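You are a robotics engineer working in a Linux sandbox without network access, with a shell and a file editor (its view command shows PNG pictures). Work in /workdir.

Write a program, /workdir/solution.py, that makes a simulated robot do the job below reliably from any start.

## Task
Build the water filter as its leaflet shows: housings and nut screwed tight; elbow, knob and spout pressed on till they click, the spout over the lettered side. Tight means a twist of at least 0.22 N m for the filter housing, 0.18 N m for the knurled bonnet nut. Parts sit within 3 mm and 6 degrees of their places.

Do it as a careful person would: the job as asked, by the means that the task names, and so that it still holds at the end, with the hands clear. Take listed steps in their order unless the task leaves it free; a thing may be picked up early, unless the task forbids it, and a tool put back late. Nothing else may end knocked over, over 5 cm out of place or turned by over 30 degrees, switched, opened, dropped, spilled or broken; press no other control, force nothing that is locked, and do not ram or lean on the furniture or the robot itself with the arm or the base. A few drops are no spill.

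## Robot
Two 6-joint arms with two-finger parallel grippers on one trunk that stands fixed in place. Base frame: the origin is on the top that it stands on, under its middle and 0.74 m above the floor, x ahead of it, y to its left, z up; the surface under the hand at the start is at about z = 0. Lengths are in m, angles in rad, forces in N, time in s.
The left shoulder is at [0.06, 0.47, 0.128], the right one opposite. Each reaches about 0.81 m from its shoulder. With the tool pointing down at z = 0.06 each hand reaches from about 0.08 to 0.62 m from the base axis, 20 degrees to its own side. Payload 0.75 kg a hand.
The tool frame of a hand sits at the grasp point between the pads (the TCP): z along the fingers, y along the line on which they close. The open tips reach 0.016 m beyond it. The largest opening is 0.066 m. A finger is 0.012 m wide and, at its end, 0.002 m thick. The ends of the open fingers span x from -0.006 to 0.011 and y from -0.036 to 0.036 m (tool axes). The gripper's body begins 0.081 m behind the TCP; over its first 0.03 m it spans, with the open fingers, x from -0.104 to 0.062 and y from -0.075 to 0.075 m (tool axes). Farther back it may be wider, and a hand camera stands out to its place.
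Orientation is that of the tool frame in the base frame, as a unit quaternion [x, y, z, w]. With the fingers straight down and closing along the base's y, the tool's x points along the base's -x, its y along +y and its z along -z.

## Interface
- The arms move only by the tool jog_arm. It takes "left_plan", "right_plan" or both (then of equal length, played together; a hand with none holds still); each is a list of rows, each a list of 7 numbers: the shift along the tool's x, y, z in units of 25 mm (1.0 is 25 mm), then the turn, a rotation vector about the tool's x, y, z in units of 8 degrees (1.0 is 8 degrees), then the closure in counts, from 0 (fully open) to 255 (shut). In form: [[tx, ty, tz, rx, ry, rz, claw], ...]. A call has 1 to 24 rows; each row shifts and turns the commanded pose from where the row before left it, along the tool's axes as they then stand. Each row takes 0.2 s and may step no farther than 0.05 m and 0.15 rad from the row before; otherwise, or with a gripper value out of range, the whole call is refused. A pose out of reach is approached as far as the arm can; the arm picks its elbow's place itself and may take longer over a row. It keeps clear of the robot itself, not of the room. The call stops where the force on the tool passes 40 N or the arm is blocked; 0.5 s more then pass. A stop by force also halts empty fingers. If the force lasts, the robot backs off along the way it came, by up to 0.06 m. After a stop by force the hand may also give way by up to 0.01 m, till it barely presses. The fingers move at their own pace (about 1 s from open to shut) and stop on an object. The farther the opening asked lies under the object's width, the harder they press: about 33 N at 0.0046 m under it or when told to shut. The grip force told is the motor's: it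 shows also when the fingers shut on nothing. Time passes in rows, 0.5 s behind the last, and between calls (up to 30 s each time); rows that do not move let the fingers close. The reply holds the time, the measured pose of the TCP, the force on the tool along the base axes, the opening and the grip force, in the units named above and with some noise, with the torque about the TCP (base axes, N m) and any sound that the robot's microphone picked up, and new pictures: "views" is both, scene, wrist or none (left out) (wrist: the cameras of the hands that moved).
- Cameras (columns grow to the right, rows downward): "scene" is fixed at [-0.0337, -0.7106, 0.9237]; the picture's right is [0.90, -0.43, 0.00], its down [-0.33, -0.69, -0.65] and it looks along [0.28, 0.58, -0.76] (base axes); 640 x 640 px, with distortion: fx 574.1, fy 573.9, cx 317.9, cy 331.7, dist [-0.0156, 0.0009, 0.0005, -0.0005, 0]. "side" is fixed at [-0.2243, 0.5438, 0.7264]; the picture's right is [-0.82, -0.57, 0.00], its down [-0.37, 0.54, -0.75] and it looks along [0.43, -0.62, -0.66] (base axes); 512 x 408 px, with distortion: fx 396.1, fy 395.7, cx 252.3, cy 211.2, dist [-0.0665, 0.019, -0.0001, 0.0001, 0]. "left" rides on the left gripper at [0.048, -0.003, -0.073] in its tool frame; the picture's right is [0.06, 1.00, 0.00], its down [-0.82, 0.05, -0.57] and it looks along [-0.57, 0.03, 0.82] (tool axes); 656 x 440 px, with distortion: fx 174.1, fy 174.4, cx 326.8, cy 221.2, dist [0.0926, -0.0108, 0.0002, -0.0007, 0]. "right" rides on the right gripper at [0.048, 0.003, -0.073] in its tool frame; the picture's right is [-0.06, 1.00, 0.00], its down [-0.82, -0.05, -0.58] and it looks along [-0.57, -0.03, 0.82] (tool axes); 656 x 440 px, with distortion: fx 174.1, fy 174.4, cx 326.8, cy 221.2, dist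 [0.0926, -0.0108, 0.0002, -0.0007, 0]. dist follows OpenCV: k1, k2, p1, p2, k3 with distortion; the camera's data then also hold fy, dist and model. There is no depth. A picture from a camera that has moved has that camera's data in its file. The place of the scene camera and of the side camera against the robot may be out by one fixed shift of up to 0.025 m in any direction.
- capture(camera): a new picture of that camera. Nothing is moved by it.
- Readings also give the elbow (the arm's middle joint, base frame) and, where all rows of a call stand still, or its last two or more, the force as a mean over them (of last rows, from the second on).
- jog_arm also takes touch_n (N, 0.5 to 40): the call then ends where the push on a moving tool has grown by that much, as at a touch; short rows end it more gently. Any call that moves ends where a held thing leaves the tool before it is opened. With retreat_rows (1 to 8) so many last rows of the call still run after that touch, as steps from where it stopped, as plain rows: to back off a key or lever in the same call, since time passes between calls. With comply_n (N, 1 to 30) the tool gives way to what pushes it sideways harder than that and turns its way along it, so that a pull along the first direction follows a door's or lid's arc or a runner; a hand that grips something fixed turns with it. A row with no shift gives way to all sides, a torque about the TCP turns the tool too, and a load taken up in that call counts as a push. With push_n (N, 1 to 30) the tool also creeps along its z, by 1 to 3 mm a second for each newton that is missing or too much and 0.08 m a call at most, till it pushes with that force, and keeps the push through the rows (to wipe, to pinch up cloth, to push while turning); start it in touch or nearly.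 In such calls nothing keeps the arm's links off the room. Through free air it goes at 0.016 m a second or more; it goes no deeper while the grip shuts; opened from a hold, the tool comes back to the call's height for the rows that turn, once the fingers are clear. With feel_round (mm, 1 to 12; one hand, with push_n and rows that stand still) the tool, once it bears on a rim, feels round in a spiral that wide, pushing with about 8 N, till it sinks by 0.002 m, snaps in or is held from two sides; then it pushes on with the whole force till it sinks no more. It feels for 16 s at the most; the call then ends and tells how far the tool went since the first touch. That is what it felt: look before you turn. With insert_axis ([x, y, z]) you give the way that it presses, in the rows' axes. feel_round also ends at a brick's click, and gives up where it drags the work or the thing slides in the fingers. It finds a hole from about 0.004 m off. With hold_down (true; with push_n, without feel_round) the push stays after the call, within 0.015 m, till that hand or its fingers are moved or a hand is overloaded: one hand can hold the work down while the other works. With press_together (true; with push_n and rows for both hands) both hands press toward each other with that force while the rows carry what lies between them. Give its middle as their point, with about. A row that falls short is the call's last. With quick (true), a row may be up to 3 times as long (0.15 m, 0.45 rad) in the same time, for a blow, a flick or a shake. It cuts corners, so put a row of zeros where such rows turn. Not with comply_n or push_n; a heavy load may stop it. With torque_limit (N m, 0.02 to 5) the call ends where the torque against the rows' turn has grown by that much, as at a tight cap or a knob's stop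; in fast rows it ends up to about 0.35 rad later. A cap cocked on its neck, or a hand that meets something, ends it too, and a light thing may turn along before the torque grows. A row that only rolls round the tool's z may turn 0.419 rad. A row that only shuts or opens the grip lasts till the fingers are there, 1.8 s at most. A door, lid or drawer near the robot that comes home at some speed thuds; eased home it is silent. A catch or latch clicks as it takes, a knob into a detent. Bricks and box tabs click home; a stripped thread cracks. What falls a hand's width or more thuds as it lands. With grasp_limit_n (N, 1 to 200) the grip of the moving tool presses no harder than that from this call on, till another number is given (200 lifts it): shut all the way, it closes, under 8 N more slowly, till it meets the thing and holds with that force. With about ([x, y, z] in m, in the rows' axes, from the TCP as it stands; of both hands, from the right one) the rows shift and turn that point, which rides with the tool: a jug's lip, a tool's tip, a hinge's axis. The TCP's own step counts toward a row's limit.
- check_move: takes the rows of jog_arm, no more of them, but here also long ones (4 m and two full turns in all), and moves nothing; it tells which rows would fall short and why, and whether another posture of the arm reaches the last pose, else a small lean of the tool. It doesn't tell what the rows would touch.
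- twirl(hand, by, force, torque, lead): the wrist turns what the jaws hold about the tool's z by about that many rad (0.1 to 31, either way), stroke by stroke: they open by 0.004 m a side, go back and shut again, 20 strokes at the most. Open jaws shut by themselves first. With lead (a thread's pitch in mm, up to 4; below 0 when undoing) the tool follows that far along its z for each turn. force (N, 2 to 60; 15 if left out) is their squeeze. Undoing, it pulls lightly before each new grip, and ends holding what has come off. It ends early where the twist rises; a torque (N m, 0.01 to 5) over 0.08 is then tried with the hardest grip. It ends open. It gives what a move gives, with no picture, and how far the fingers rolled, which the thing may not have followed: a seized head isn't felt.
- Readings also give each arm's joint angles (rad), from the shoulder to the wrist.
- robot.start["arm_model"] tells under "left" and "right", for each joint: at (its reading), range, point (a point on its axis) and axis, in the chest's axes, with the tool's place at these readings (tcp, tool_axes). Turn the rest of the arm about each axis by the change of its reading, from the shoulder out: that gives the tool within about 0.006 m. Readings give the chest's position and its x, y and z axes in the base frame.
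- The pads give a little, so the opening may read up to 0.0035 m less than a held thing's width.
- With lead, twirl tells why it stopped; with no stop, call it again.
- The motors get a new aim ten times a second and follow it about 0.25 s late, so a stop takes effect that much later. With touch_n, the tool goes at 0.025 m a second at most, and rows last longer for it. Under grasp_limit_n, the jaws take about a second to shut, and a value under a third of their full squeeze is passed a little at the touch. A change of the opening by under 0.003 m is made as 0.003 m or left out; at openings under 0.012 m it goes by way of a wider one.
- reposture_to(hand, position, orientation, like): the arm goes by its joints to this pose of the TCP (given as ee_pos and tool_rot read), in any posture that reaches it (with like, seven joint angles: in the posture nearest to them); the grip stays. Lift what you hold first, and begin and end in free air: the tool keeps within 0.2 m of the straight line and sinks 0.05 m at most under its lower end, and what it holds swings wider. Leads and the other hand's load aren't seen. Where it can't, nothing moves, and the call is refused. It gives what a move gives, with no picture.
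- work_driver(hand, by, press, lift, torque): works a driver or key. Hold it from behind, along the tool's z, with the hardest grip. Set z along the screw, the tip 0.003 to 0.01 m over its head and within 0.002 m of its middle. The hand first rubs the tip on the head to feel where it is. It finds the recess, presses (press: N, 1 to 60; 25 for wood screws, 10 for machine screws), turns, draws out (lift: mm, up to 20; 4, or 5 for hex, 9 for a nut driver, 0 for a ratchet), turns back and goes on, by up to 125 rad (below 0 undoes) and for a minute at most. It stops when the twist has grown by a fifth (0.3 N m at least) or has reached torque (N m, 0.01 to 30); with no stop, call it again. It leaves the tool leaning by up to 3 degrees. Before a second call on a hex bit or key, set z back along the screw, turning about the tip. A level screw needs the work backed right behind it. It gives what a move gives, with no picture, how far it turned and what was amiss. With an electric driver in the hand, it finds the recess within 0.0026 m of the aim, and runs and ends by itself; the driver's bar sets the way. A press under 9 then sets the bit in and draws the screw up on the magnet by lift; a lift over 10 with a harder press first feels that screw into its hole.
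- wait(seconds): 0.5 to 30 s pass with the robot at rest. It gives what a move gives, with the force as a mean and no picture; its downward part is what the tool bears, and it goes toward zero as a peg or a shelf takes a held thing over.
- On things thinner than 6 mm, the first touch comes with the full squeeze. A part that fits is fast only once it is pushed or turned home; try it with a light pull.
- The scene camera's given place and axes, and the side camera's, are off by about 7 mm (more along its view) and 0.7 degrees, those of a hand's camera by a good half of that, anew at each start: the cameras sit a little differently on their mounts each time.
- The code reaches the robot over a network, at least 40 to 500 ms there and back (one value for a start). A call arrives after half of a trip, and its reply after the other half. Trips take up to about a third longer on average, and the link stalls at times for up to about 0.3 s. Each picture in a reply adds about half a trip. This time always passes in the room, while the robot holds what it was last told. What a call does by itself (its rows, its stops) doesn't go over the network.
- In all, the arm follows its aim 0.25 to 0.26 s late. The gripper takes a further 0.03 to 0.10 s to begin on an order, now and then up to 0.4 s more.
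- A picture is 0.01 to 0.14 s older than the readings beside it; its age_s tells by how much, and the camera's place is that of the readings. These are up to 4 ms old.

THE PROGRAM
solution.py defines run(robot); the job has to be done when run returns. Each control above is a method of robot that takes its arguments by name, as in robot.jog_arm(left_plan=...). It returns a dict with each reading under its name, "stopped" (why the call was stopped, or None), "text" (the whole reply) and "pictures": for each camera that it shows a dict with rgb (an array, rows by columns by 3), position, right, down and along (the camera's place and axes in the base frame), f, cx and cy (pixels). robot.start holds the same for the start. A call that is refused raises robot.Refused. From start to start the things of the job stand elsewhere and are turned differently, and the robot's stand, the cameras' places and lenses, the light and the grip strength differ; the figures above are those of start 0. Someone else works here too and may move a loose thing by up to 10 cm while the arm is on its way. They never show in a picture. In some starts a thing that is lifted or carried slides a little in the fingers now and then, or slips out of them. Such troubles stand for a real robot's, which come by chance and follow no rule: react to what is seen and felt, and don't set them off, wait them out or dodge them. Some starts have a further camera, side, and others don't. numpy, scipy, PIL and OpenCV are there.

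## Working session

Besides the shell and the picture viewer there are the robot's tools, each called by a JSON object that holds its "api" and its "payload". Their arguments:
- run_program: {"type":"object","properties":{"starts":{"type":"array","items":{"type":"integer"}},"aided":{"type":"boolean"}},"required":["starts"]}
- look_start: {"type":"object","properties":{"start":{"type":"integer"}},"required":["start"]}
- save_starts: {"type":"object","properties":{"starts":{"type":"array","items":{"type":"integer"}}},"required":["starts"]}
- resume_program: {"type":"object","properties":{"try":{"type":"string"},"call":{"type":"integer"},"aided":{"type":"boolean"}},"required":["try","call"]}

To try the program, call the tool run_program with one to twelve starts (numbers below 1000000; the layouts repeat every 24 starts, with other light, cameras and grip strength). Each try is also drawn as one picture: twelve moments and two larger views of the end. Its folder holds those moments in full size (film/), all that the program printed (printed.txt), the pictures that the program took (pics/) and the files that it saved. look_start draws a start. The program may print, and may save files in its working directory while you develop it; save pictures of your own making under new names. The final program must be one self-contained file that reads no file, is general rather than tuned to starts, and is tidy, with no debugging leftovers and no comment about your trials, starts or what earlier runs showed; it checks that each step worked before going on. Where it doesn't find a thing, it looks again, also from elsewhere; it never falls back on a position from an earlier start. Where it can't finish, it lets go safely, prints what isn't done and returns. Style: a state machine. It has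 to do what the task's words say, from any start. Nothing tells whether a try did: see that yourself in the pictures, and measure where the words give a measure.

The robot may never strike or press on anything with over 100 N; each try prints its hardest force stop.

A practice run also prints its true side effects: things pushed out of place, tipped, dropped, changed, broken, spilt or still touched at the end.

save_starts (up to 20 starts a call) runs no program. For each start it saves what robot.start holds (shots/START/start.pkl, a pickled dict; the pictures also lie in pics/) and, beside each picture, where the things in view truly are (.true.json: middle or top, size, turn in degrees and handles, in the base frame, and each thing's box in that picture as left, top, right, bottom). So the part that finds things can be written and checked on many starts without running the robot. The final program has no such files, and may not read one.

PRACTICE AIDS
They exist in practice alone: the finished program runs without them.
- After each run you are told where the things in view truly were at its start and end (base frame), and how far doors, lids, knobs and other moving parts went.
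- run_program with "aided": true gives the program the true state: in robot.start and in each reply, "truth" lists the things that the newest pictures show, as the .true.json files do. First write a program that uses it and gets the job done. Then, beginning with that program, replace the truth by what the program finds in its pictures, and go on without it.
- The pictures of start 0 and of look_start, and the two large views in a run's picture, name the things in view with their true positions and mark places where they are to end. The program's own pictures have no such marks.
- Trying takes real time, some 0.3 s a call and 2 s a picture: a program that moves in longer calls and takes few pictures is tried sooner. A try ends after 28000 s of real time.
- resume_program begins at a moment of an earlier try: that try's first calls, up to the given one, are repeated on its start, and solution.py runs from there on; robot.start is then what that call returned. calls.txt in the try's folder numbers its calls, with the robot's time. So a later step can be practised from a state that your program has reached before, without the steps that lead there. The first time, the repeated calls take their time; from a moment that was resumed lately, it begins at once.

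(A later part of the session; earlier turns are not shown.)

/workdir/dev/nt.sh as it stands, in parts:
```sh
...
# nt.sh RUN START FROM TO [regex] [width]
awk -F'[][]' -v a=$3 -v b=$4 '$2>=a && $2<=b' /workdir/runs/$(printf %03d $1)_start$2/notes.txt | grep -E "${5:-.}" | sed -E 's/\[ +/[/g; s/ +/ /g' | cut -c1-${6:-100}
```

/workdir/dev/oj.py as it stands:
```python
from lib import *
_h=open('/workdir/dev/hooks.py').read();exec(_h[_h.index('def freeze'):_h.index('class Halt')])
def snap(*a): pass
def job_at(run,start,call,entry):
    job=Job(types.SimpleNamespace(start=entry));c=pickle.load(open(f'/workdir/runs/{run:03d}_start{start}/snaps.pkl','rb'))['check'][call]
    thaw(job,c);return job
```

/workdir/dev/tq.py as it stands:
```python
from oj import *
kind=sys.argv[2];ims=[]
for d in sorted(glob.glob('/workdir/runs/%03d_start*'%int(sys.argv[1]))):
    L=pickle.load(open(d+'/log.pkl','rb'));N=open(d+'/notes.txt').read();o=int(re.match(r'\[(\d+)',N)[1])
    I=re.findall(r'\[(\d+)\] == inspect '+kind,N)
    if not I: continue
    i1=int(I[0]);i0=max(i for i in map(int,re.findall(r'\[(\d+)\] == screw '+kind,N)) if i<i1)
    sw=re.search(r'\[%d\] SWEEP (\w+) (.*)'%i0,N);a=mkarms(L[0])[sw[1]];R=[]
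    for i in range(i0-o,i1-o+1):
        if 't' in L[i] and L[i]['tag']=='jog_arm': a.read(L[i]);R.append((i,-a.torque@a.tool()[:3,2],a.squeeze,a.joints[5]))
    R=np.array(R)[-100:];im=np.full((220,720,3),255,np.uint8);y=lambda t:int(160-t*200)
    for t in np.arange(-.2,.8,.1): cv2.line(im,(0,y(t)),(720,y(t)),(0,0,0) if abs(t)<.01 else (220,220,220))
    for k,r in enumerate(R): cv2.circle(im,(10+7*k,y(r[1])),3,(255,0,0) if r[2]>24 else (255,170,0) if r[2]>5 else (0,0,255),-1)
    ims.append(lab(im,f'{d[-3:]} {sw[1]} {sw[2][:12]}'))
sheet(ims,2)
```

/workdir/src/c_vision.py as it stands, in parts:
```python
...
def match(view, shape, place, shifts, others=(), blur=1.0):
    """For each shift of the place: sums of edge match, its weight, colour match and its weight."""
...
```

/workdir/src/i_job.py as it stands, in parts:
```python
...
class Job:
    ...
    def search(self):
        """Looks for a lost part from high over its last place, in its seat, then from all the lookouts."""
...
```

```bash
cd /workdir && cat src/h_steps.py; sed -i 's/grep -E "${5:-.}"/grep -v "SAID stops" | grep -E "${5:-.}"/' dev/nt.sh; cat dev/nt.sh
```

```text
# -------------------------------------------------------------- the leaflet


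@dataclass
class Step:
    """How one part goes in. Heights are those of its foot over the table, in MM."""

    kind: str
    station: float       # its place along the base
    clear: float         # from here down it has to go straight
    entry: float         # here it meets the mouth of its seat
    caught: float        # from here down it is surely in
    seat: float
    squeeze: float       # N
    force: float = 12    # N, with which it is set in
    lowest: float = 0    # where it is let go because the fingers cannot follow
    press: tuple = ()    # the fingers' gap and their height over its foot when they press it home
    clicks: bool = False
    hidden: bool = False    # whether little of it shows in its seat
    torque: float = 0    # N m

    def grip(self):
        """How the part is held while it stands."""
        return GRIPS[self.kind][0]


@dataclass(frozen=True)
class Grip:
    """Where the fingers take a part, in MM."""

    tips: float                        # the fingertips' height over its foot
    width: float                       # between the fingers
    aside: float = 0                   # how far from its axis they meet
    spins: tuple = range(0, 360, 15)   # the turns that the hand may have on it, in degrees
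    lean: float = 0                    # the hand's lean that suits it best, in degrees
    cost: float = 0                    # how much less sure it is than the others

    def tool(self, spin, lean):
        """The tool's pose in the part's axes."""
        axes = pointing(0, lean)
        pads = [0, self.aside * MM, (self.tips + 3 * abs(np.cos(lean)) + 6 * abs(np.sin(lean))) * MM]
        return spun(spin) @ pose(pads - axes @ PINCH, axes)

    def fills(self, gap):
        return abs(gap / MM - self.width) < 1.2 + 0.05 * self.width


@dataclass(frozen=True, eq=False)
class Snatch(Grip):
    """A grip from above across all of a part, however it lies: enough to take it out of a tight corner."""

    level: np.ndarray = None    # an upright frame under the part, in its axes

    def tool(self, spin, lean):
        return self.level @ super().tool(spin, lean)

    def fills(self, gap):
        return gap > 3 * MM


def snatches(part):
    hull = carry(part.place, part.shape.hull)
    level = pose([*part.middle()[:2], hull[:, 2].min()])
    for spin in range(0, 360, 15):
        _, across, up = carry(inverse(level @ spun(spin * DEG)), hull).T / MM
        if np.ptp(across) < 52:
            yield Snatch(max(up.max() / 2 - 5, 1), np.ptp(across), (across.min() + across.max()) / 2, (spin,),
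                         cost=10, level=inverse(part.place) @ level)


@dataclass
class Plan:
    """One way to take a part and to put it in or down."""

    cost: float
    arm: Arm
    grip: Grip
    spin: float                # of the hand on the part
    lean: float
    turn: float = 0.0          # of the part in its seat
    rest: np.ndarray = None    # where it is set down, if it cannot go straight to its seat

    def hold(self):
        return self.grip.tool(self.spin, self.lean)


STEPS = [
    Step("check valve", INLET, 54, 54, 52, 30, 12, force=5, lowest=49, hidden=True),
    Step("elbow", INLET, 54, 54, 50, 43, 30, force=26, press=(3, 35), clicks=True),
    *[Step("gasket", x, 56, 45, 47, 30, 10, force=3, lowest=44.5, press=(51, 5)) for x in (SEDIMENT, CARBON)],
    Step("sediment cartridge", SEDIMENT, 56, 56, 50, 44, 20),
    Step("carbon cartridge", CARBON, 56, 56, 50, 44, 20),
    *[Step("stopper", x, 129, 129, 127.2, 120, 25, press=(3, 22)) for x in (SEDIMENT, CARBON)],
    *[Step("housing", x, 142, 44, 42.7, 35, 33, force=8, torque=0.22) for x in (CARBON, SEDIMENT)],
    Step("valve core", TAP, 52, 52, 49, 30, 33, lowest=41.5, press=(0, 46), hidden=True),
    Step("bonnet nut", TAP, 76, 66, 51, 43.5, 33, force=6, torque=0.18),
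    Step("knob", TAP, 76, 76, 73.5, 66, 30, force=26, press=(12, 23), clicks=True),
    Step("collar", OUTLET, 46, 46, 42, 30, 25, force=8),
    Step("spout", OUTLET, 46, 46, 43.3, 32, 33, force=32, clicks=True),
]
GRIPS = {    # the first one is for a part that stands, the others are for one that has fallen over
    "check valve": [Grip(5.3, 10.7), Grip(0.5, 10.7)],
    "elbow": [Grip(17, 16.6, 0, (0, 180)), Grip(20, 32.3, 7.7, (90,)), Grip(20, 32.3, -7.7, (-90,))],
    "gasket": [Grip(0, 4.3, 26.7)],
    "sediment cartridge": [Grip(72, 32.5), Grip(36, 32.5)],
    "carbon cartridge": [Grip(72, 32.5), Grip(36, 32.5)],
    "stopper": [Grip(13.5, 12.7), Grip(4, 24.7)],
    "housing": [Grip(119, 36.6), Grip(64, 56.5)],
    "valve core": [Grip(12, 14.6), Grip(8, 14.6), Grip(1.5, 14.6)],
    "bonnet nut": [Grip(2.5, 32.8), Grip(0.5, 32.8)],
    "knob": [Grip(12, 29), Grip(10, 29)],
    "collar": [Grip(4, 33), Grip(2, 33)],
    "spout": [Grip(41, 9.9, 0, (-90, -86, -94, -82, -98), -20), Grip(21.5, 16.7), Grip(41, 9.9),
              Grip(72, 9.9, cost=12)],
}
#!/bin/bash
# nt.sh RUN START FROM TO [regex] [width]
awk -F'[][]' -v a=$3 -v b=$4 '$2>=a && $2<=b' /workdir/runs/$(printf %03d $1)_start$2/notes.txt | grep -v "SAID stops" | grep -E "${5:-.}" | sed -E 's/\[ +/[/g; s/ +/ /g' | cut -c1-${6:-100}
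```

```bash
cd /workdir && cat src/d_arm.py
```

```text
# -------------------------------------------------------------------- arms

UPPER_ARM, FOREARM, HAND = np.array([0.05955, 0, 0.3]), 0.3, 0.19973
STRETCH = 0.597                                            # the farthest the wrist is sent from the shoulder
LOWEST = np.array([-3.0, -1.75, 0.25, -2.6, 0.25, -3.02])  # the wrist stays bent, or it might flip over
HIGHEST = np.array([3.0, 1.2, 3.03, 2.6, 2.17, 3.02])
STEERING = np.array([0.25, 0, 0, 1, 1, 0])                 # each joint's share in small sideways steps
LEARNING = np.array([0.3, 0.4, 0.4, 0.2, 0.25, 0.25])      # how much of a joint's miss goes into the next aim
STIFFNESS = np.array([120, 265, 260, 100, 100, 20])        # N m per rad
ERROR_SPREAD = np.array([25, 20, 20, 45, 40, 60, 3, 3, 7, 7, 7, 7, 3, 3, 2, 4, 4, 4]) * 0.001
OPENING = 0.066
FINGERTIP = 0.016
PINCH = np.array([0.002, 0, 0.013])                        # where the pads bear, in the tool's axes
EYE = np.array([0.048, 0, -0.073])                         # the hand's camera


class Trouble(Exception):
    """A step did not go as planned."""


class Blocked(Trouble):
    """The tool met more force than the robot allows."""


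class Arm:
    """One arm: its kinematics, the errors of its readings and its moves."""

    def __init__(self, robot, name):
        self.robot, self.name = robot, name
        self.side = 1 if name == "left" else -1
        self.shoulder = np.array([0.06, 0.47 * self.side, 0.128])
        self.errors = np.zeros(18)    # joint offsets, twist of the camera's mount, twist of the stand
        self.balance = np.ones(3, np.float32)    # gains that undo the camera's colour cast
        self.read(robot.start)
        self.aim = raised(self.forward(self.joints), 6.5 * MM)    # the commanded pose, under which the arm hangs
        if norm(to_twist(inverse(self.aim) @ pose(axes=pointing(0)))[3:]) < 3 * DEG:
            self.aim[:3, :3] = pointing(0)
        self.trim = np.zeros(6)       # what the last moves have shown the aim to lack
        self.short = False            # whether the last move fell short of its aim
        self.claw = 0.0
        self.heard = ""

    def read(self, reply):
        axes = Rotation.from_quat(reply[self.name + "_tool_rot"]).as_matrix()
        self.joints = self.backward(pose(reply[self.name + "_ee_pos"], axes))
        self.gap = reply[self.name + "_finger_gap"]
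        self.squeeze = reply[self.name + "_finger_force"]
        self.force = np.array(reply[self.name + "_wrist_force"])
        self.torque = np.array(reply[self.name + "_wrist_torque"])

    def links(self, joints):
        """Elbow, wrist and tool pose for these joint angles, as the readings have them."""
        axes = turn(Z * joints[0]) @ turn(Y * joints[1])
        elbow = self.shoulder + axes @ UPPER_ARM
        axes = axes @ turn(Y * joints[2])
        wrist = elbow + axes[:, 2] * FOREARM
        axes = axes @ turn(Z * joints[3]) @ turn(Y * joints[4]) @ turn(Z * joints[5])
        return elbow, wrist, pose(wrist + axes[:, 2] * HAND, axes)

    def forward(self, joints):
        return self.links(joints)[2]

    def backward(self, tool):
        """The joint angles of a tool pose, as the readings have it."""
        wrist = tool[:3, 3] - tool[:3, 2] * HAND - self.shoulder
        upper, crook = norm(UPPER_ARM), np.arctan2(UPPER_ARM[0], UPPER_ARM[2])
        bend = np.arccos(np.clip((wrist @ wrist - upper ** 2 - FOREARM ** 2) / (2 * upper * FOREARM), -1, 1))
        waist = np.arctan2(wrist[1], wrist[0])
        lift = (np.arctan2(norm(wrist[:2]), wrist[2]) - crook
                - np.arctan2(FOREARM * np.sin(bend), upper + FOREARM * np.cos(bend)))
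        rest = (turn(Z * waist) @ turn(Y * (lift + bend + crook))).T @ tool[:3, :3]
        return np.array([waist, lift, bend + crook, np.arctan2(rest[1, 2], rest[0, 2]), tilt(rest),
                         np.arctan2(rest[2, 1], -rest[2, 0])])

    def tool(self, joints=None):
        """Where the tool truly is at these readings."""
        joints = self.joints if joints is None else joints
        return from_twist(self.errors[12:]) @ self.forward(joints + self.errors[:6])

    def overreach(self, tool):
        return norm(tool[:3, 3] - tool[:3, 2] * HAND - self.shoulder) - STRETCH

    def crowding(self, joints):
        """How far the hand reaches into the space that the robot keeps free round its shoulder."""
        points = carry(self.forward(joints), np.outer((0, -0.05, -0.1), Z))
        return ((0.127, 0.136, 0.136) - norm(points - self.shoulder + Z * 0.058)).max()

    def joints_for(self, tool):
        joints = self.backward(inverse(from_twist(self.errors[12:])) @ tool) - self.errors[:6]
        joints[5] = wrap(joints[5])
        return joints

    def reaches(self, tool):
        joints = self.joints_for(tool)
        return self.overreach(tool) <= 0 and (joints >= LOWEST).all() and (joints <= HIGHEST).all()

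    def nearest(self, tool):
        """Joint angles for the pose; where it is out of reach, for one nearer the shoulder."""
        inward = unit((self.shoulder - tool[:3, 3]) * [1, 1, 0])
        for _ in range(30):
            if self.overreach(tool) <= 0:
                break
            tool = pose(inward * (self.overreach(tool) + 0.2 * MM)) @ tool
        return np.clip(self.joints_for(tool), LOWEST, HIGHEST)

    def line(self, start, end, step):
        """Joint angles along the straight way between two tool poses."""
        twist = to_twist(inverse(start) @ end)
        count = int(max(norm(twist[:3]) / step, norm(twist[3:]) / 0.1)) + 1
        return [self.nearest(start @ from_twist(twist * (k + 1) / count)) for k in range(count)]

    def between(self, start, end, pace=1.0):
        """Joint angles from one posture to another, a row's length apart."""
        count = 1
        while True:
            way = list(np.linspace(start, end, count + 1))
            tools = [self.forward(joints) for joints in way]
            steps = np.array([to_twist(inverse(a) @ b) for a, b in zip(tools, tools[1:])])
            excess = max(norm(steps[:, :3]).max() / 0.03, norm(steps[:, 3:]).max() / 0.115) / pace
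            if excess <= 1:
                return way[1:]
            count = max(count + 1, int(count * excess))

    def rows(self, aims):
        """The plan that leads from the commanded pose through these."""
        steps = [to_twist(inverse(a) @ b) / np.repeat([0.025, 8 * DEG], 3) for a, b in zip([self.aim] + aims, aims)]
        return {self.name + "_plan": [step.tolist() + [self.claw] for step in steps]}

    def above(self, tool, height):
        """The pose that much higher; close by the shoulder it also draws back from that, across the grip."""
        outward, across = (tool[:3, 3] - self.shoulder) * [1, 1, 0], np.cross(tool[:3, 1], Z)
        back = across @ unit(outward) * np.clip(0.138 - norm(outward), 0, 0.7 * height)
        return pose(Z * height + across * back) @ tool

    def barred(self, way):
        """Asks the robot which postures of the way its own body rules out; gives their numbers."""
        answer = self.robot.check_move(**self.rows([self.forward(q - self.softness(q)[0]) for q in way]))["text"]
        if "short" in answer: note("CHECK", answer[:140])  #D
        return [int(row) for row in re.findall(r"\d+", answer.split("(")[0])]

    def leeway(self, tool):
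        """How far the hand could go on from the pose toward the arm's foot; 0 if it cannot come down to it."""
        inward = unit(self.shoulder * [1, 1, 0] - carry(tool, Z * -0.06))
        way = list(np.linspace(self.joints, self.nearest(self.above(tool, 0.12)), 8))
        way += [self.nearest(self.above(tool, height)) for height in (0.06, 0.035, 0.015)]
        probes = [self.nearest(pose(inward * shift * MM) @ tool) for shift in range(2, 17, 2)]
        passed = min([row - len(way) - 1 for row in self.barred(way + probes) if row > 8] + [len(probes)])
        return max(passed, 0) * 2 * MM

    def send(self, aims, rest=0, look=False, **options):
        """Plays tool poses as rows; gives the view at their end if it is to look."""
        aims = list(aims) + [aims[-1] if aims else self.aim] * rest
        while aims:
            batch, aims = aims[:24], aims[24:]
            if look and not aims:
                options["views"] = "wrist"
            reply = self.robot.jog_arm(**self.rows(batch), **options)
            self.read(reply)
            self.heard += reply.get("heard") or ""
            stopped, self.short = reply["stopped"], "out of reach" in reply["text"]
            self.aim = self.forward(self.joints) if stopped or self.short else batch[-1]
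            if stopped:
                raise (Blocked if "force" in stopped else Trouble)(stopped)
            if self.short and (aims or norm(to_twist(inverse(self.aim) @ batch[-1])) > 0.08):
                raise Trouble("the arm does not get there")
        return View(reply["pictures"][self.name], self) if look else None

    def levers(self, joints, point):
        """How a point of the tool moves with each joint."""
        places = np.array([carry(self.tool(joints + step), point) for step in np.eye(7, 6) * 1e-5])
        return (places[:6] - places[6]).T / 1e-5

    def softness(self, joints):
        """How far each joint sags under the arm's weight, and how far friction holds it back."""
        elbow, wrist, tool = self.links(joints)
        outward = turn(Z * joints[0])[:, 0]
        elbow, wrist, hand = (np.array([elbow, wrist, (wrist + tool[:3, 3]) / 2]) - self.shoulder) @ outward
        load = 0.3 * elbow + 0.2 * wrist + 0.5 * hand
        return (np.array([0, 47 * load, 22 * (hand - elbow), 0, 60 * (hand - wrist), 0]) * 0.001,
                np.array([2, 2 + 32 * abs(load), 7.2, 2, 3.8, 2.5]) * 0.001)

    def follow(self, way, push=0, in_the_open=False, **options):
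        """Goes through joint angles, aiming ahead by sag, friction and a downward push in N."""
        aims, at = [], self.joints
        for joints in way:
            moving = np.sign(joints - at) * (abs(joints - at) > 0.0003)
            sag, friction = self.softness(joints)
            windup = self.levers(joints, Z * FINGERTIP)[2] * push / STIFFNESS if push else 0
            aims.append(joints - sag + moving * friction - windup + self.trim)
            at = joints
        aims = [q for a, b in zip([self.backward(self.aim)] + aims, aims) for q in self.between(a, b, 1.25)]
        view = self.send([self.forward(joints) for joints in aims], **options)
        miss = at - self.joints
        if in_the_open and abs(self.trim + miss).max() > 0.025:    # the robot's aim has drifted from this one
            self.aim, self.trim = self.forward(aims[-1] - self.trim - miss), np.zeros(6)
        elif not push and not self.short:
            self.trim = np.clip(self.trim + LEARNING * np.clip(miss, -0.015, 0.015), -0.025, 0.025)
        return view

    def move(self, tool, step=8 * MM, **options):
        return self.follow(self.line(self.tool(), tool, step), **options)

    def nudge(self, point, aside, depths, start=None, spin=0.0, **options):
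        """Takes a point of the tool through these depths, steering it by the wrist, whose joints stick least."""
        tool = self.forward(self.joints if start is None else start)
        tool = about(carry(tool, point), turn(Z * spin)) @ tool
        way = [self.backward(raised(tool, -depth)) for depth in depths]
        steering = STEERING * (np.linalg.pinv(self.levers(way[-1], point)[:2] * STEERING) @ aside)
        return self.follow([joints + steering for joints in way], **options)

    def set_opening(self, gap):
        """The opening that the fingers take during the next move."""
        self.claw = float(np.clip(255 * (1 - gap / OPENING), 0, 255))

    def rise(self):
        """Goes up above all that stands on the table, slanting away from the shoulder if it has to."""
        start, self.trim = self.tool(), np.zeros(6)
        outward = unit((start[:3, 3] - self.shoulder) * [1, 1, 0])
        ways = [[self.nearest(self.above(pose(outward * slant * min(up, 0.04)) @ start, up))
                 for up in np.arange(0.01, max(0.21 - start[2, 3], 0.02), 0.015)] for slant in (0, 0.3, 1)]
        self.follow(next((way for way in ways if not self.barred(way)), ways[0]))

    def look(self):
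        return self.send([], rest=1, look=True)
```

```bash
cd /workdir && cat > dev/sk.py <<'EOF'
import sys,glob,re
kind=sys.argv[1]
for r in sys.argv[2:]:
  for d in sorted(glob.glob('/workdir/runs/%03d_start*'%int(r))):
    out=[];st=None
    for l in open(d+'/notes.txt'):
        m=re.match(r'\[\d+\] == (\w+) (.*?) t ',l)
        if m:
            st=m[1] if m[2]==kind else None
            if st in('insert','push_home','press'): out.append('|'+st[:3].upper())
            continue
        if not st: continue
        if 'snap' in l and 'SAID' in l: out.append('SNAP')
        if 'PLAN' in l: out.append('L'+re.search(r'lean (-?\d+)',l)[1])
        if '  sink' in l and st=='insert':
            v=re.findall(r'-?\d+\.?\d*',l);out.append('%.0f'%float(v[3])+('' if float(v[4])<1 else "'"))
        if 'INSPECT' in l:
            v=re.findall(r'-?\d+\.?\d*',l);out.append('(z%s t%s,%s y%s)'%tuple(v[4:8]))
    print(d[-3:],' '.join(out))
EOF
python dev/sk.py spout 52 53; echo; python dev/sk.py elbow 52 53
```

```text
126 L-15 |INS 48 46 43 43 39 37 (z-0.4 t1.6,0.6 y-0.8) L-20 SNAP |PUS (z-0.6 t0.2,0.2 y0.5)
127 L-10 |INS 49 46 44 42 42 38 37 (z-0.1 t2.,0.1 y-1.1) L-20 |PUS SNAP (z0.4 t0.6,0.2 y-0.4)
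128 L-7 |INS 47 45 44 43 43 40 37 36 (z-0.1 t2.2,0.3 y-4.) L-20 |PUS SNAP (z0.3 t-0.1,-0.2 y1.2)
129 L-20 |INS 49 47 45 44 43 42 39 37 37 34' (z-1.7 t1.7,0.8 y-5.1) L-20 |PUS SNAP (z-1.1 t-0.1,0.5 y3.3)
130 L-20 |INS 48 45 43 43 39 37 36 (z0.8 t2.1,0. y-0.7) L-20 |PUS SNAP (z-0.4 t0.5,0.1 y-1.3)
131 L-20 |INS 49 45 42 42 38 35 (z0.1 t3.,0.4 y0.2) L-20 |PUS SNAP (z-0.2 t0.3,0.4 y0.7)
132 L-20 |INS 47 44 43 42 39 36 (z-0.7 t1.7,-0.1 y-0.1) L-20 |PUS SNAP (z-0.8 t0.1,0.3 y-2.4)
133 L-20 |INS 48 44 42 42 38 35 (z-0. t1.5,1.1 y-2.3) L-20 |PUS SNAP (z-1.1 t-0.1,-0.2 y2.1)
134 L-10 |INS 49 46 43 42 42 38 36 (z0.8 t2.1,-0.1 y-2.3) L-20 |PUS SNAP (z0.6 t0.2,0.1 y1.)
135 L60 L-60 L52 |INS 48 47 44 43 42 41 38 36 (z0.2 t2.4,0.9 y-25.2) L-20 |PUS (z0.6 t2.1,0.9 y1.1) L-20 |PUS SNAP (z-0.3 t-0.1,0.2 y-1.3)
136 L-20 |INS 48 46 44 42 40 40 36 (z-1. t0.9,0.5 y0.5) L-20 |PUS SNAP (z-1.3 t-0.7,0.5 y0.5)
137 L-10 |INS 49 47 44 42 42 42 38 34 (z-1.1 t1.6,0.6 y-0.9) L-20 |PUS SNAP (z0. t-0.1,0.3 y0.3)
138 L-10 |INS 49 46 44 41 41 38 36 (z-0.6 t1.6,0.2 y0.4) L-20 |PUS SNAP (z0.5 t1.,0.5 y-4.2)
139 L-20 |INS 48 45 43 41 41 37 37 (z1.1 t2.2,0.2 y-0.8) L-20 |PUS SNAP (z0.6 t0.8,0.4 y1.4)
140 L-20 |INS 48 44 39 39 35 (z0.3 t0.7,-0.7 y-1.6) L-20 |PUS SNAP (z-1.1 t-0.7,-0.1 y-2.1)
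141 L-10 |INS 48 45 42 42 37 35 (z0.3 t2.1,0.7 y-0.3) L-20 |PUS SNAP (z-0.5 t0.6,0.2 y-0.8)
142 L-20 |INS 48 45 43 41 41 38 36 (z0.5 t1.5,-0.3 y1.6) L-20 |PUS SNAP (z-0.8 t-0.3,-0.4 y1.5)
143 L-20 |INS 48 46 43 41 41 37 36 (z0.3 t0.8,-0.1 y0.4) L-20 |PUS SNAP (z-0.8 t-0.5,0.3 y-2.2)
144 L-20 |INS 48 45 42 41 41 38 37 (z-0.8 t1.9,0.5 y1.7) L-20 |PUS SNAP (z-0.6 t0.3,0.1 y1.6)
145 L52 L-60 |INS 48 47 |INS 49 47 46 44 42 41 41 38 38 38' 38' 38' 38' 38' 38' 38' 38' 38 38 38' 38' 38' 38' 38' 38' 38' SNAP (z0.3 t0.8,0.4 y-8.)

126 L-20 |INS 56 53 48 48 45 (z1.4 t-0.9,-0.6 y-0.9) L0 |PUS SNAP (z-0.2 t-1.1,-0.6 y-0.1)
127 L-10 |INS 56 53 50 50 47 (z0.6 t0.9,-1.3 y-1.2) L0 |PUS SNAP (z-0.9 t-0.4,0.1 y0.2)
128 L-10 |INS 54 52 49 49 49 48' 44' (z0.7 t-1.,0.2 y-0.2) L0 |PUS SNAP (z-0.4 t-2.1,0.3 y0.7)
129 L-20 |INS 56 53 51 50 49 49 47 (z1.2 t-2.1,-1.1 y-2.4) L0 |PUS SNAP (z0. t-1.7,-0.6 y0.2)
130 L-20 |INS 56 54 53 50 49 49 47 (z1. t-1.2,0.3 y2.3) L0 |PUS SNAP (z-0.3 t-1.2,0.5 y0.2)
131 L-20 |INS 57 54 52 49 49 48 48 (z1. t-1.3,0.2 y-10.8) L0 |PUS SNAP (z0.1 t-0.7,-0.3 y-1.)
132 L-20 |INS 57 54 50 47 47 (z1.1 t2.2,-0.6 y0.1) L0 |PUS SNAP (z-0.3 t2.1,-0.1 y-0.1)
133 L-20 |INS 57 54 50 49 49 47 (z0.2 t0.4,0.2 y-0.4) L0 |PUS SNAP (z-0.7 t-1.3,-0.6 y0.3)
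134 L-10 |INS 56 52 52 50 49 46 (z1.4 t-0.7,-0.8 y-5.3) L0 |PUS SNAP (z0.1 t-1.1,-0.7 y-0.9)
135 L75 L38 |INS 56 54 51 49 49 47 (z0.7 t-1.2,0.7 y-1.6) L0 |PUS SNAP (z-0.8 t-1.1,-0.1 y1.3)
136 L-20 |INS 55 52 51 51 48 49 46 (z1.1 t0.,0.2 y-22.7) L0 |PUS (z1.1 t-0.7,-0.4 y2.3) L0 |PUS SNAP (z-0.1 t-1.,-0.4 y1.2)
137 L-20 |INS 57 52 47 47 (z0.9 t-1.1,0.7 y-1.4) L0 |PUS SNAP (z-0.1 t-0.8,-0.2 y0.5)
138 L-20 |INS 55 54 54 52 52 52 50 48 48 |INS 54 54 51 49 48 48 46 (z1.4 t-0.8,-0.4 y-1.4) L0 |PUS SNAP (z0.4 t-1.4,-0.7 y0.1)
139 L-10 |INS 56 52 48 48 48 46 (z0.7 t-0.,0.2 y-1.6) L0 |PUS SNAP (z0.1 t1.3,-0.2 y1.)
140 L-10 |INS 55 53 52 51 49 48 48 48 (z1. t-0.9,-0.6 y0.2) L0 |PUS SNAP (z0. t-0.3,-0.8 y-2.7)
141 L-20 |INS 57 52 50 48 48 48 45' (z1.3 t-0.7,-0.3 y-0.3) L0 |PUS SNAP (z-0. t-1.,-0.2 y-0.7)
142 L-10 |INS 57 54 50 47 47 (z0.9 t-1.7,0.1 y-0.8) L0 |PUS SNAP (z0.1 t-0.4,-0.7 y-0.3)
143 L-20 |INS 56 53 52 51 51 49 47 47 (z1.4 t-0.1,-0.7 y-1.6) L0 |PUS SNAP (z0.2 t-0.9,-0.5 y0.4)
144 L-20 |INS 56 53 52 52 50 49 49 49 48 48 45' (z0.8 t-0.8,1.5 y1.) L0 |PUS SNAP (z0.1 t0.3,0.3 y0.1)
145 L-10 |INS 53 51 51 46 46 (z1.4 t1.2,-0.1 y-9.8) L0 |PUS SNAP (z0. t1.3,0.4 y-0.2)
```

```bash
cd /workdir; dev/nt.sh 53 136 150 260 . 150 | tail -90
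```

```text
[164] INSPECT elbow 0.47 [0.2 0.1 1.1 0. 0.2 -22.7] at seat 0.27
[164] == choose_grip elbow t 325.5 real 891 cpu 125 MB 292
[166] PLAN elbow left 0.9 leeway 16.0 tips 17 lean 0 yaws -123 -100 rest False
[166] == approach elbow t None real 907 cpu 126 MB 292
[167] travel 27 margin 15 ends [58. 38.]
[169] part moved [0.2 0.5 0. 3.9 3.6 13.8] [0.427]
[169] watch housing 0.37
[171] creep [-0.8 -0.3 -9.3]
[172] creep [-0.5 -0.4 -3.9]
[173] creep [-0. 0.1 -0.5]
[174] part moved [-0.3 -0.5 0.1 -4.7 9.7 -11.9] [0.475]
[174] creep [-0.4 0.5 -0.3]
[174] == grasp elbow t 358.8 real 923 cpu 126 MB 292
[175] gap 0.0164
[175] pinch [2.9 0.2 12.1] gap 0.0164
[175] == push_home elbow t 360.4 real 926 cpu 126 MB 292
[176] == release elbow t 362.2 real 929 cpu 126 MB 292
[179] base moved [0.2 0.3 -0. -2.8 -0.3 -1. ] [0.441]
[179] == fasten elbow t 366.9 real 935 cpu 126 MB 292
[179] == sight elbow t 366.9 real 935 cpu 126 MB 292
[181] travel 13 margin 6 ends [35. 52.]
[184] travel 18 margin 6 ends [52. 43.]
[187] travel 18 margin 23 ends [43. 58.]
[188] base moved [-0.2 -0.2 0. 4.1 0.4 1.2] [0.485]
[188] INSPECT elbow 0.44 [0.8 -0.1 1.1 -0.7 -0.4 2.3] at seat 0.41
[188] == choose_grip elbow t 383.3 real 995 cpu 145 MB 292
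[190] PLAN elbow left 1.0 leeway 16.0 tips 17 lean 0 yaws -98 -100 rest False
[190] == approach elbow t None real 1009 cpu 145 MB 292
[191] travel 23 margin 14 ends [58. 37.]
[192] part moved [0.3 0.3 0. 3.1 3.5 0.2] [0.42]
[194] creep [-0.2 0.6 -8. ]
[195] creep [0.3 -0.2 -2. ]
[196] creep [-0.2 0.1 0.6]
[197] part moved [-0.8 -0.1 0.1 3.4 10.9 6.5] [0.444]
[197] creep [-0.3 0.7 0.6]
[197] == grasp elbow t 414.8 real 1023 cpu 146 MB 292
[198] gap 0.0164
[198] pinch [2.8 0.1 11.9] gap 0.0164
[198] == push_home elbow t 416.6 real 1026 cpu 146 MB 292
[199] sink [0.8 0.1 43.7] 0.1 [-0.6 0.9 -2.4] [-0.18 -0.25 -0.03]
[200] sink [1. -0. 43.5] 0.1 [0.5 -1.9 13.8] [0.15 -0.11 -0.08]
[201] sink [1. -0.1 43.5] 4.1 [0.8 -1.1 12.4] [0. -0.13 -0.01]
[202] sink [1. -0. 43.5] 8.1 [-0.2 1.9 13.5] [0.2 0.07 -0.03]
[203] sink [1. -0. 43.5] 12.1 [0.1 -0.8 19.2] [0.19 0.12 0.01]
[204] sink [0.9 -0.1 43.3] 16.1 [0.5 -1.6 23.2] [0.29 -0.09 -0.05]
[205] SAID heard: snap
[205] sink [0.7 -0.5 42.5] 20.1 [1.9 -4.3 29.9] [0.18 -0.09 -0.04]
[205] == release elbow t 424.0 real 1040 cpu 146 MB 292
[206] TROUBLE stopped in row 2 (left hand): the force on the tool passed its limit at 40 N (the readings are from after the stop); the commanded pose 
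[206] == recover elbow t 425.0 real 1042 cpu 146 MB 292
[212] == choose elbow t 431.7 real 1048 cpu 146 MB 292
[212] == search elbow t 431.7 real 1048 cpu 146 MB 292
[214] travel 13 margin 13 ends [58. 58.]
[217] travel 18 margin 9 ends [58. 58.]
[220] travel 18 margin 8 ends [58. 58.]
[221] lead 0.16 [181. -165. 37.] 0
[222] travel 22 margin 35 ends [58. 58.]
[225] travel 21 margin 35 ends [58. 58.]
[228] travel 18 margin 28 ends [58. 58.]
[231] travel 18 margin 32 ends [58. 58.]
[232] rests [(0.29, 0), (0.18, 180), (0.12, 0), (0.11, 90)]
[232] polished 0.06 43
[232] polished 0.51 170
[232] polished 0.19 24
[232] polished 0.07 45
[233] travel 15 margin 35 ends [58. 58.]
[236] travel 14 margin 18 ends [58. 52.]
[239] travel 18 margin 7 ends [53. 44.]
[242] travel 18 margin 24 ends [44. 58.]
[243] rests [(0.19, 0), (0.1, 90), (0.0, False), (0.0, False)]
[243] polished 0.4 1
[243] polished 0.07 27
[243] STUDY elbow 0.4 (array([227., 91., 60.]), 1)
[243] == choose elbow t 545.4 real 1247 cpu 231 MB 292
[243] == fasten elbow t 545.4 real 1247 cpu 231 MB 292
[243] == inspect elbow t 545.4 real 1247 cpu 231 MB 292
[245] travel 35 margin 4 ends [58. 52.]
[249] travel 18 margin 5 ends [50. 44.]
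[252] travel 18 margin 25 ends [45. 58.]
[253] base moved [-0.1 0.2 -0.3 1.1 -0. -0.3] [0.487]
[253] INSPECT elbow 0.46 [0.5 -0.4 -0.1 -1. -0.4 1.2] at seat 0.44
[253] == choose elbow t 581.8 real 1302 cpu 249 MB 292
[253] == choose_grip gasket t 581.8 real 1302 cpu 249 MB 292
[255] PLAN gasket left 8.7 leeway 16.0 tips 0 lean 0 yaws -80 -40 rest False
[255] == approach gasket t None real 1321 cpu 251 MB 292
[256] travel 21 margin 13 ends [58. 36.]
[257] part moved [0.2 -0.3 0.1 -0.6 -0.7 -0. ] [0.813]
[257] watch sediment cartridge 0.36
[259] creep [-0.2 0.2 -9.6]
[260] creep [-0.2 0.3 -4.1]
```

```bash
cd /workdir && export OMP_NUM_THREADS=1 OPENBLAS_NUM_THREADS=1 && for s in 136 139 144 145; do echo "-- $s"; awk '/ == /{k=$0} /stops so far/{match($0,/far: [0-9]+/); n=substr($0,RSTART+5,RLENGTH-5); if(n!=p){print substr(k,1,40), substr($0,1,90)}; p=n}' runs/053_start$s/notes.txt; done; echo; for d in runs/053_start*; do echo -n "${d: -3}: "; grep -h "heard" $d/notes.txt | sed -E 's/.*heard: ([a-z, ]+).*/\1/' | tr '\n' ' '; awk '/ == /{k=$4} /  peck/{c[k]++} END{for(i in c) printf "| %s %d ", i, c[i]; print ""}' $d/notes.txt; done; cd dev && python tq.py 53 bonnet
```

```text
-- 136
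[205] == release elbow t 424.0 real 1040 [206] SAID stops so far: 1, the hardest at 40 N | stopped in row 2 (left hand): the force 
[446] == press stopper t 878.4 real 1761 [463] SAID stops so far: 2, the hardest at 40 N | stopped in row 1 (left hand): the force 
-- 139
[370] == press stopper t 593.0 real 1324 [386] SAID stops so far: 1, the hardest at 40 N | stopped in row 1 (left hand): the force 
-- 144
[384] == press stopper t 618.7 real 1257 [401] SAID stops so far: 1, the hardest at 40 N | stopped in row 1 (left hand): the force 
-- 145
[386] == press gasket t 845.0 real 1524  [403] SAID stops so far: 1, the hardest at 50 N | stopped in row 1 (right hand): the force
[1157] == approach spout t None real 443 [1173] SAID stops so far: 2, the hardest at 50 N | stopped in row 1 (right hand): the forc

136: snap snap  snap  | knob 3 | elbow 6 | valve 7 
137: snap snap snap | stopper 1 | housing 1 
138: snap snap snap | elbow 19 | valve 3 
139: snap snap  snap  | knob 1 
140: snap snap snap | elbow 2 
141: snap snap snap | knob 2 | valve 8 
142: snap snap snap | knob 1 | valve 2 
143: snap snap snap | elbow 2 
144: snap snap  snap  | elbow 2 | valve 2 
145: snap snap  snap  | spout 24 | elbow 8 | housing 4 
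```

View /workdir/view/a.png

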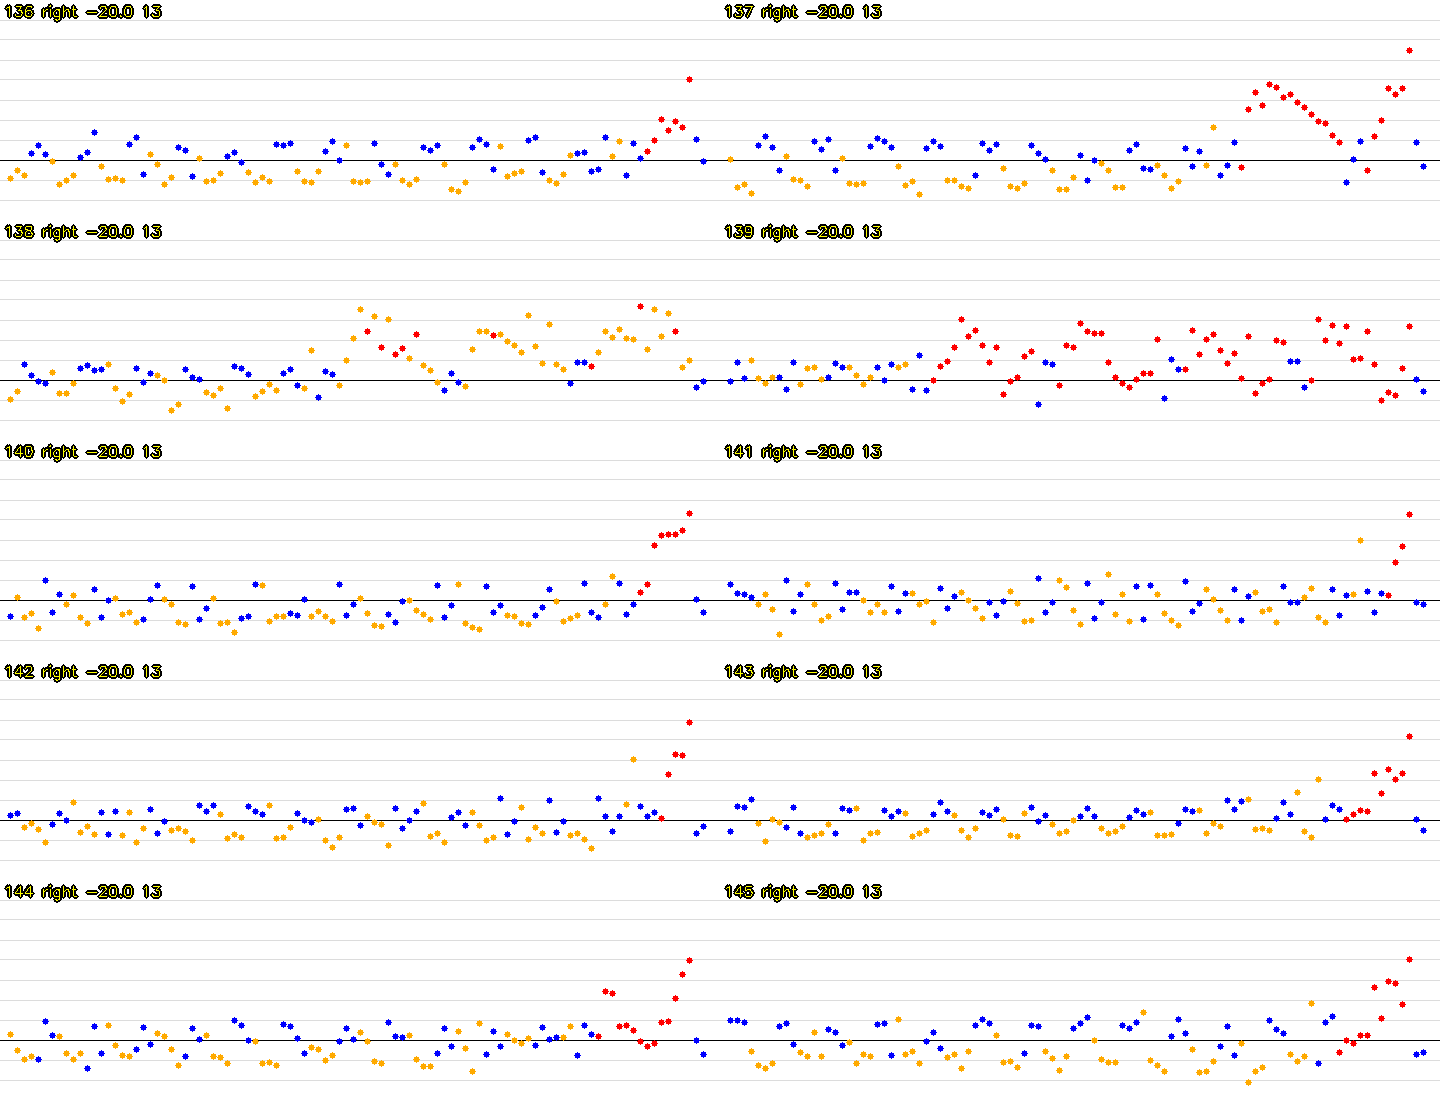

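```bash
cd /workdir && cat dev/tq.py; for s in 139 137; do echo "-- $s"; awk '/ == /{k=$3" "$4} k=="screw bonnet" && /  turn/' runs/053_start$s/notes.txt | tail -$([ $s = 139 ] && echo 58 || echo 24) | sed -E 's/\[ +/[/g; s/ +/ /g' | cut -c1-100; done
```

```text
from oj import *
kind=sys.argv[2];ims=[]
for d in sorted(glob.glob('/workdir/runs/%03d_start*'%int(sys.argv[1]))):
    L=pickle.load(open(d+'/log.pkl','rb'));N=open(d+'/notes.txt').read();o=int(re.match(r'\[(\d+)',N)[1])
    I=re.findall(r'\[(\d+)\] == inspect '+kind,N)
    if not I: continue
    i1=int(I[0]);i0=max(i for i in map(int,re.findall(r'\[(\d+)\] == screw '+kind,N)) if i<i1)
    sw=re.search(r'\[%d\] SWEEP (\w+) (.*)'%i0,N);a=mkarms(L[0])[sw[1]];R=[]
    for i in range(i0-o,i1-o+1):
        if 't' in L[i] and L[i]['tag']=='jog_arm': a.read(L[i]);R.append((i,-a.torque@a.tool()[:3,2],a.squeeze,a.joints[5]))
    R=np.array(R)[-100:];im=np.full((220,720,3),255,np.uint8);y=lambda t:int(160-t*200)
    for t in np.arange(-.2,.8,.1): cv2.line(im,(0,y(t)),(720,y(t)),(0,0,0) if abs(t)<.01 else (220,220,220))
    for k,r in enumerate(R): cv2.circle(im,(10+7*k,y(r[1])),3,(255,0,0) if r[2]>24 else (255,170,0) if r[2]>5 else (0,0,255),-1)
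    ims.append(lab(im,f'{d[-3:]} {sw[1]} {sw[2][:12]}'))
sheet(ims,2)
-- 139
[801] turn 375 [1.8 -1.1 46.7] T 0.01 [-0.8 -7.1 -1.2] 0.0334 18.9
[806] turn 435 [5.3 1.9 50.9] T 0.08 [3.1 -1.9 7.8] 0.0327 19.5
[811] turn 464 [0.2 0.4 52.5] T 0.07 [5.7 8.7 2.8] 0.0331 33.4
[812] turn 463 [0.1 0.2 52.4] T 0.09 [6. 10.4 0.4] 0.0331 33.2
[813] turn 462 [0.1 0.4 52.2] T 0.16 [-1.6 -7.6 3.3] 0.0331 33.1
[814] turn 461 [0. 0.3 52.2] T 0.3 [4.2 8.4 2.7] 0.0331 32.9
[815] turn 460 [0.3 0.5 52.1] T 0.22 [5.1 10.3 1.9] 0.0331 32.8
[816] turn 459 [0.3 0.6 52.1] T 0.25 [5. 10.3 1.5] 0.0331 33.4
[817] turn 458 [0.3 0.4 52.1] T 0.17 [5.1 11.9 1.2] 0.0331 32.8
[818] turn 457 [0.5 0.5 51.9] T 0.09 [-1.3 -9.3 3.8] 0.0327 32.9
[819] turn 456 [0.4 0.4 51.9] T 0.16 [4.9 9. 1.6] 0.0327 33.4
[820] turn 455 [0.6 0.6 51.8] T -0.07 [3. 5.6 -0.9] 0.0327 33.2
[821] turn 454 [0.7 0.6 51.7] T -0.01 [-0.3 -6.5 1.6] 0.0327 33.3
[822] turn 453 [0.6 0.5 51.6] T 0.01 [4. 7.5 1.6] 0.0323 32.8
[823] turn 452 [0.4 0.5 51.5] T 0.12 [5.6 10.5 0.6] 0.0323 33.3
[824] turn 451 [0.4 0.4 51.5] T 0.14 [3.4 8.9 -1.5] 0.0323 33.3
[829] turn 464 [0.2 0.8 52.9] T 0.17 [4.4 8.5 3.2] 0.0331 33.3
[830] turn 463 [0.1 0.7 53. ] T 0.16 [4.4 7.9 1.6] 0.0331 32.9
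[831] turn 462 [0.1 0.5 52.9] T 0.28 [5.1 8.1 2.5] 0.0331 33.3
[832] turn 461 [-0.1 0.5 52.9] T 0.24 [6. 8.3 1.2] 0.0331 32.8
[833] turn 460 [-0.1 0.4 52.8] T 0.23 [5.4 11.1 0.5] 0.0331 33.1
[834] turn 459 [0.1 0.6 52.7] T 0.23 [5.2 9.7 0.5] 0.0331 32.8
[835] turn 458 [0.2 0.6 52.7] T 0.09 [4.8 9.8 0. ] 0.0331 32.9
[836] turn 457 [0.5 0.6 52.4] T 0.01 [5. 10.5 0.4] 0.0327 32.8
[837] turn 456 [0.5 0.5 52.4] T -0.02 [3.5 10. 0.9] 0.0327 32.8
[838] turn 455 [0.7 0.7 52.2] T -0.04 [-0.7 -4.5 2.1] 0.0327 33.4
[839] turn 454 [0.5 0.4 52.2] T 0.0 [3.1 8.3 2.1] 0.0327 33.0
[840] turn 453 [0.5 0.5 52.1] T 0.03 [5.5 10.6 0.2] 0.0323 33.2
[841] turn 452 [0.5 0.5 52. ] T 0.03 [-0.6 -2.9 2.6] 0.0323 33.1
[842] turn 451 [0.5 0.4 52. ] T 0.2 [5.5 7.5 2.5] 0.0323 33.3
[847] turn 464 [0.2 0.6 51.8] T 0.25 [5.4 9.8 1.9] 0.0331 33.0
[848] turn 463 [0.1 0.6 51.8] T 0.13 [5.5 8.1 2.5] 0.0331 33.2
[849] turn 462 [0.1 0.4 51.7] T 0.2 [4.6 9.4 0.3] 0.0331 33.0
[850] turn 461 [0.2 0.5 51.7] T 0.23 [4.7 8.9 0.6] 0.0331 32.6
[851] turn 460 [0.2 0.5 51.6] T 0.15 [5.4 9.2 0.3] 0.0331 32.7
[852] turn 459 [-0. 0.3 51.6] T 0.08 [5.5 10. -1.4] 0.0331 32.6
[853] turn 458 [0.1 0.4 51.6] T 0.13 [5.2 9.2 -2.2] 0.0331 33.0
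[854] turn 457 [0. 0.4 51.3] T 0.01 [5.8 10.5 -1.1] 0.0331 32.8
[855] turn 456 [0.2 0.5 51.2] T 0.22 [4.9 10.6 1.6] 0.0327 33.3
[856] turn 455 [0.3 0.6 51.1] T -0.07 [4.2 8.6 0.6] 0.0327 33.0
[857] turn 454 [0.4 0.7 51.2] T -0.02 [0.6 -5.3 2.5] 0.0327 33.1
[858] turn 453 [0.4 0.6 51.1] T 0.0 [5.2 6.9 2.1] 0.0323 33.1
[859] turn 452 [0.3 0.6 51.1] T 0.2 [5.3 8. 2.9] 0.0323 33.1
[860] turn 451 [0.3 0.5 51.1] T 0.19 [5.8 8.8 0. ] 0.0323 32.6
[865] turn 464 [0.2 0.3 53.3] T 0.3 [4.7 7.5 0. ] 0.0331 33.4
[866] turn 463 [0.2 0.1 53.2] T 0.2 [6.4 10.1 0.4] 0.0331 33.0
[867] turn 462 [0.3 0.2 53.2] T 0.27 [5.8 12. -1. ] 0.0331 33.0
[868] turn 461 [0.2 0.4 53.3] T 0.18 [-0.9 -7.8 3.3] 0.0331 33.0
[869] turn 460 [-0. 0.3 53.2] T 0.27 [5.5 11.5 -0.2] 0.0331 33.4
[870] turn 459 [0.2 0.5 53.3] T 0.1 [5.9 11.1 -1.6] 0.0331 33.4
[871] turn 458 [0.7 0.7 52.8] T 0.11 [4.8 11.1 -0.3] 0.0331 33.2
[872] turn 457 [0.8 0.7 52.8] T 0.24 [5.8 9.7 1.7] 0.0331 32.9
[873] turn 456 [1. 0.9 52.7] T 0.08 [4.5 10.8 0. ] 0.0327 33.1
[874] turn 455 [0.7 0.7 52.6] T -0.1 [4.5 7.4 2. ] 0.0327 33.0
[875] turn 454 [0.8 0.7 52.4] T -0.06 [-2.3 -12.4 8.3] 0.0327 33.4
[876] turn 453 [0.6 0.5 52.5] T -0.08 [4.3 7.6 2. ] 0.0323 32.6
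[877] turn 452 [0.5 0.5 52.4] T 0.06 [3.4 3.2 4.7] 0.0323 32.8
[878] turn 451 [0.5 0.4 52.4] T 0.27 [3.7 11.1 -0.7] 0.0323 33.1
-- 137
[793] turn 435 [1.2 -0.2 51.9] T -0.08 [5. 11.7 -0.5] 0.0325 19.1
[794] turn 405 [1.2 -0.9 51.4] T -0.14 [-0.2 -5.8 3. ] 0.0325 19.4
[795] turn 375 [0.9 -1.6 51.5] T -0.11 [-1.2 -9.3 4.7] 0.0325 19.7
[800] turn 435 [0.7 -0.4 53.2] T 0.16 [6.3 8.4 1.3] 0.0334 21.6
[805] turn 464 [0. -0.3 53.2] T 0.25 [5. 10.8 1.9] 0.0331 32.9
[806] turn 463 [-0. -0.3 53.2] T 0.34 [6.3 10.6 0.8] 0.0331 33.4
[807] turn 462 [-0.1 -0.3 53.1] T 0.27 [5.9 9.1 0.4] 0.0331 33.0
[808] turn 461 [-0.2 -0.5 53.1] T 0.38 [5.9 10.9 1.8] 0.0331 33.1
[809] turn 460 [-0.1 -0.4 53.2] T 0.36 [5.4 11.5 -0.5] 0.0331 32.4
[810] turn 459 [0.1 -0.2 53.1] T 0.31 [5.9 7.3 5.5] 0.0331 33.0
[811] turn 458 [0.1 -0.3 52.9] T 0.33 [6.3 9.1 1.1] 0.0331 32.6
[812] turn 457 [0. -0.3 52.9] T 0.29 [6.2 9.6 0.4] 0.0331 33.2
[813] turn 456 [0.2 -0.2 52.8] T 0.26 [7.1 9.5 1.8] 0.0331 33.3
[814] turn 455 [0. -0.4 52.8] T 0.23 [6.5 9.9 0.8] 0.0331 33.2
[815] turn 454 [0.2 -0.2 52.6] T 0.19 [1.6 0.3 0.8] 0.0331 33.6
[816] turn 453 [0.3 -0.3 52.7] T 0.18 [7.2 12.7 -1.1] 0.0331 33.1
[817] turn 452 [0.5 -0.1 52.7] T 0.12 [3.5 4.8 -4.5] 0.033 33.3
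[818] turn 451 [0.4 -0.3 52.7] T 0.09 [5.7 7.8 1.6] 0.033 33.0
[823] turn 464 [-0. -0.1 52.6] T 0.12 [-3.2 -8. 5. ] 0.033 32.9
[824] turn 463 [-0.1 -0.2 52.6] T 0.2 [3.9 3.9 1. ] 0.033 32.9
[825] turn 462 [-0.1 -0.1 52.6] T 0.36 [4.8 5.4 1.4] 0.033 33.6
[826] turn 461 [-0.2 -0.3 52.5] T 0.33 [5.6 8.2 0.1] 0.0331 33.1
[827] turn 460 [-0.3 -0.4 52.5] T 0.36 [6. 9.9 -0.2] 0.0331 32.9
[828] turn 459 [-0.2 -0.4 52.5] T 0.55 [5.6 10.4 -0.7] 0.0331 33.0
```

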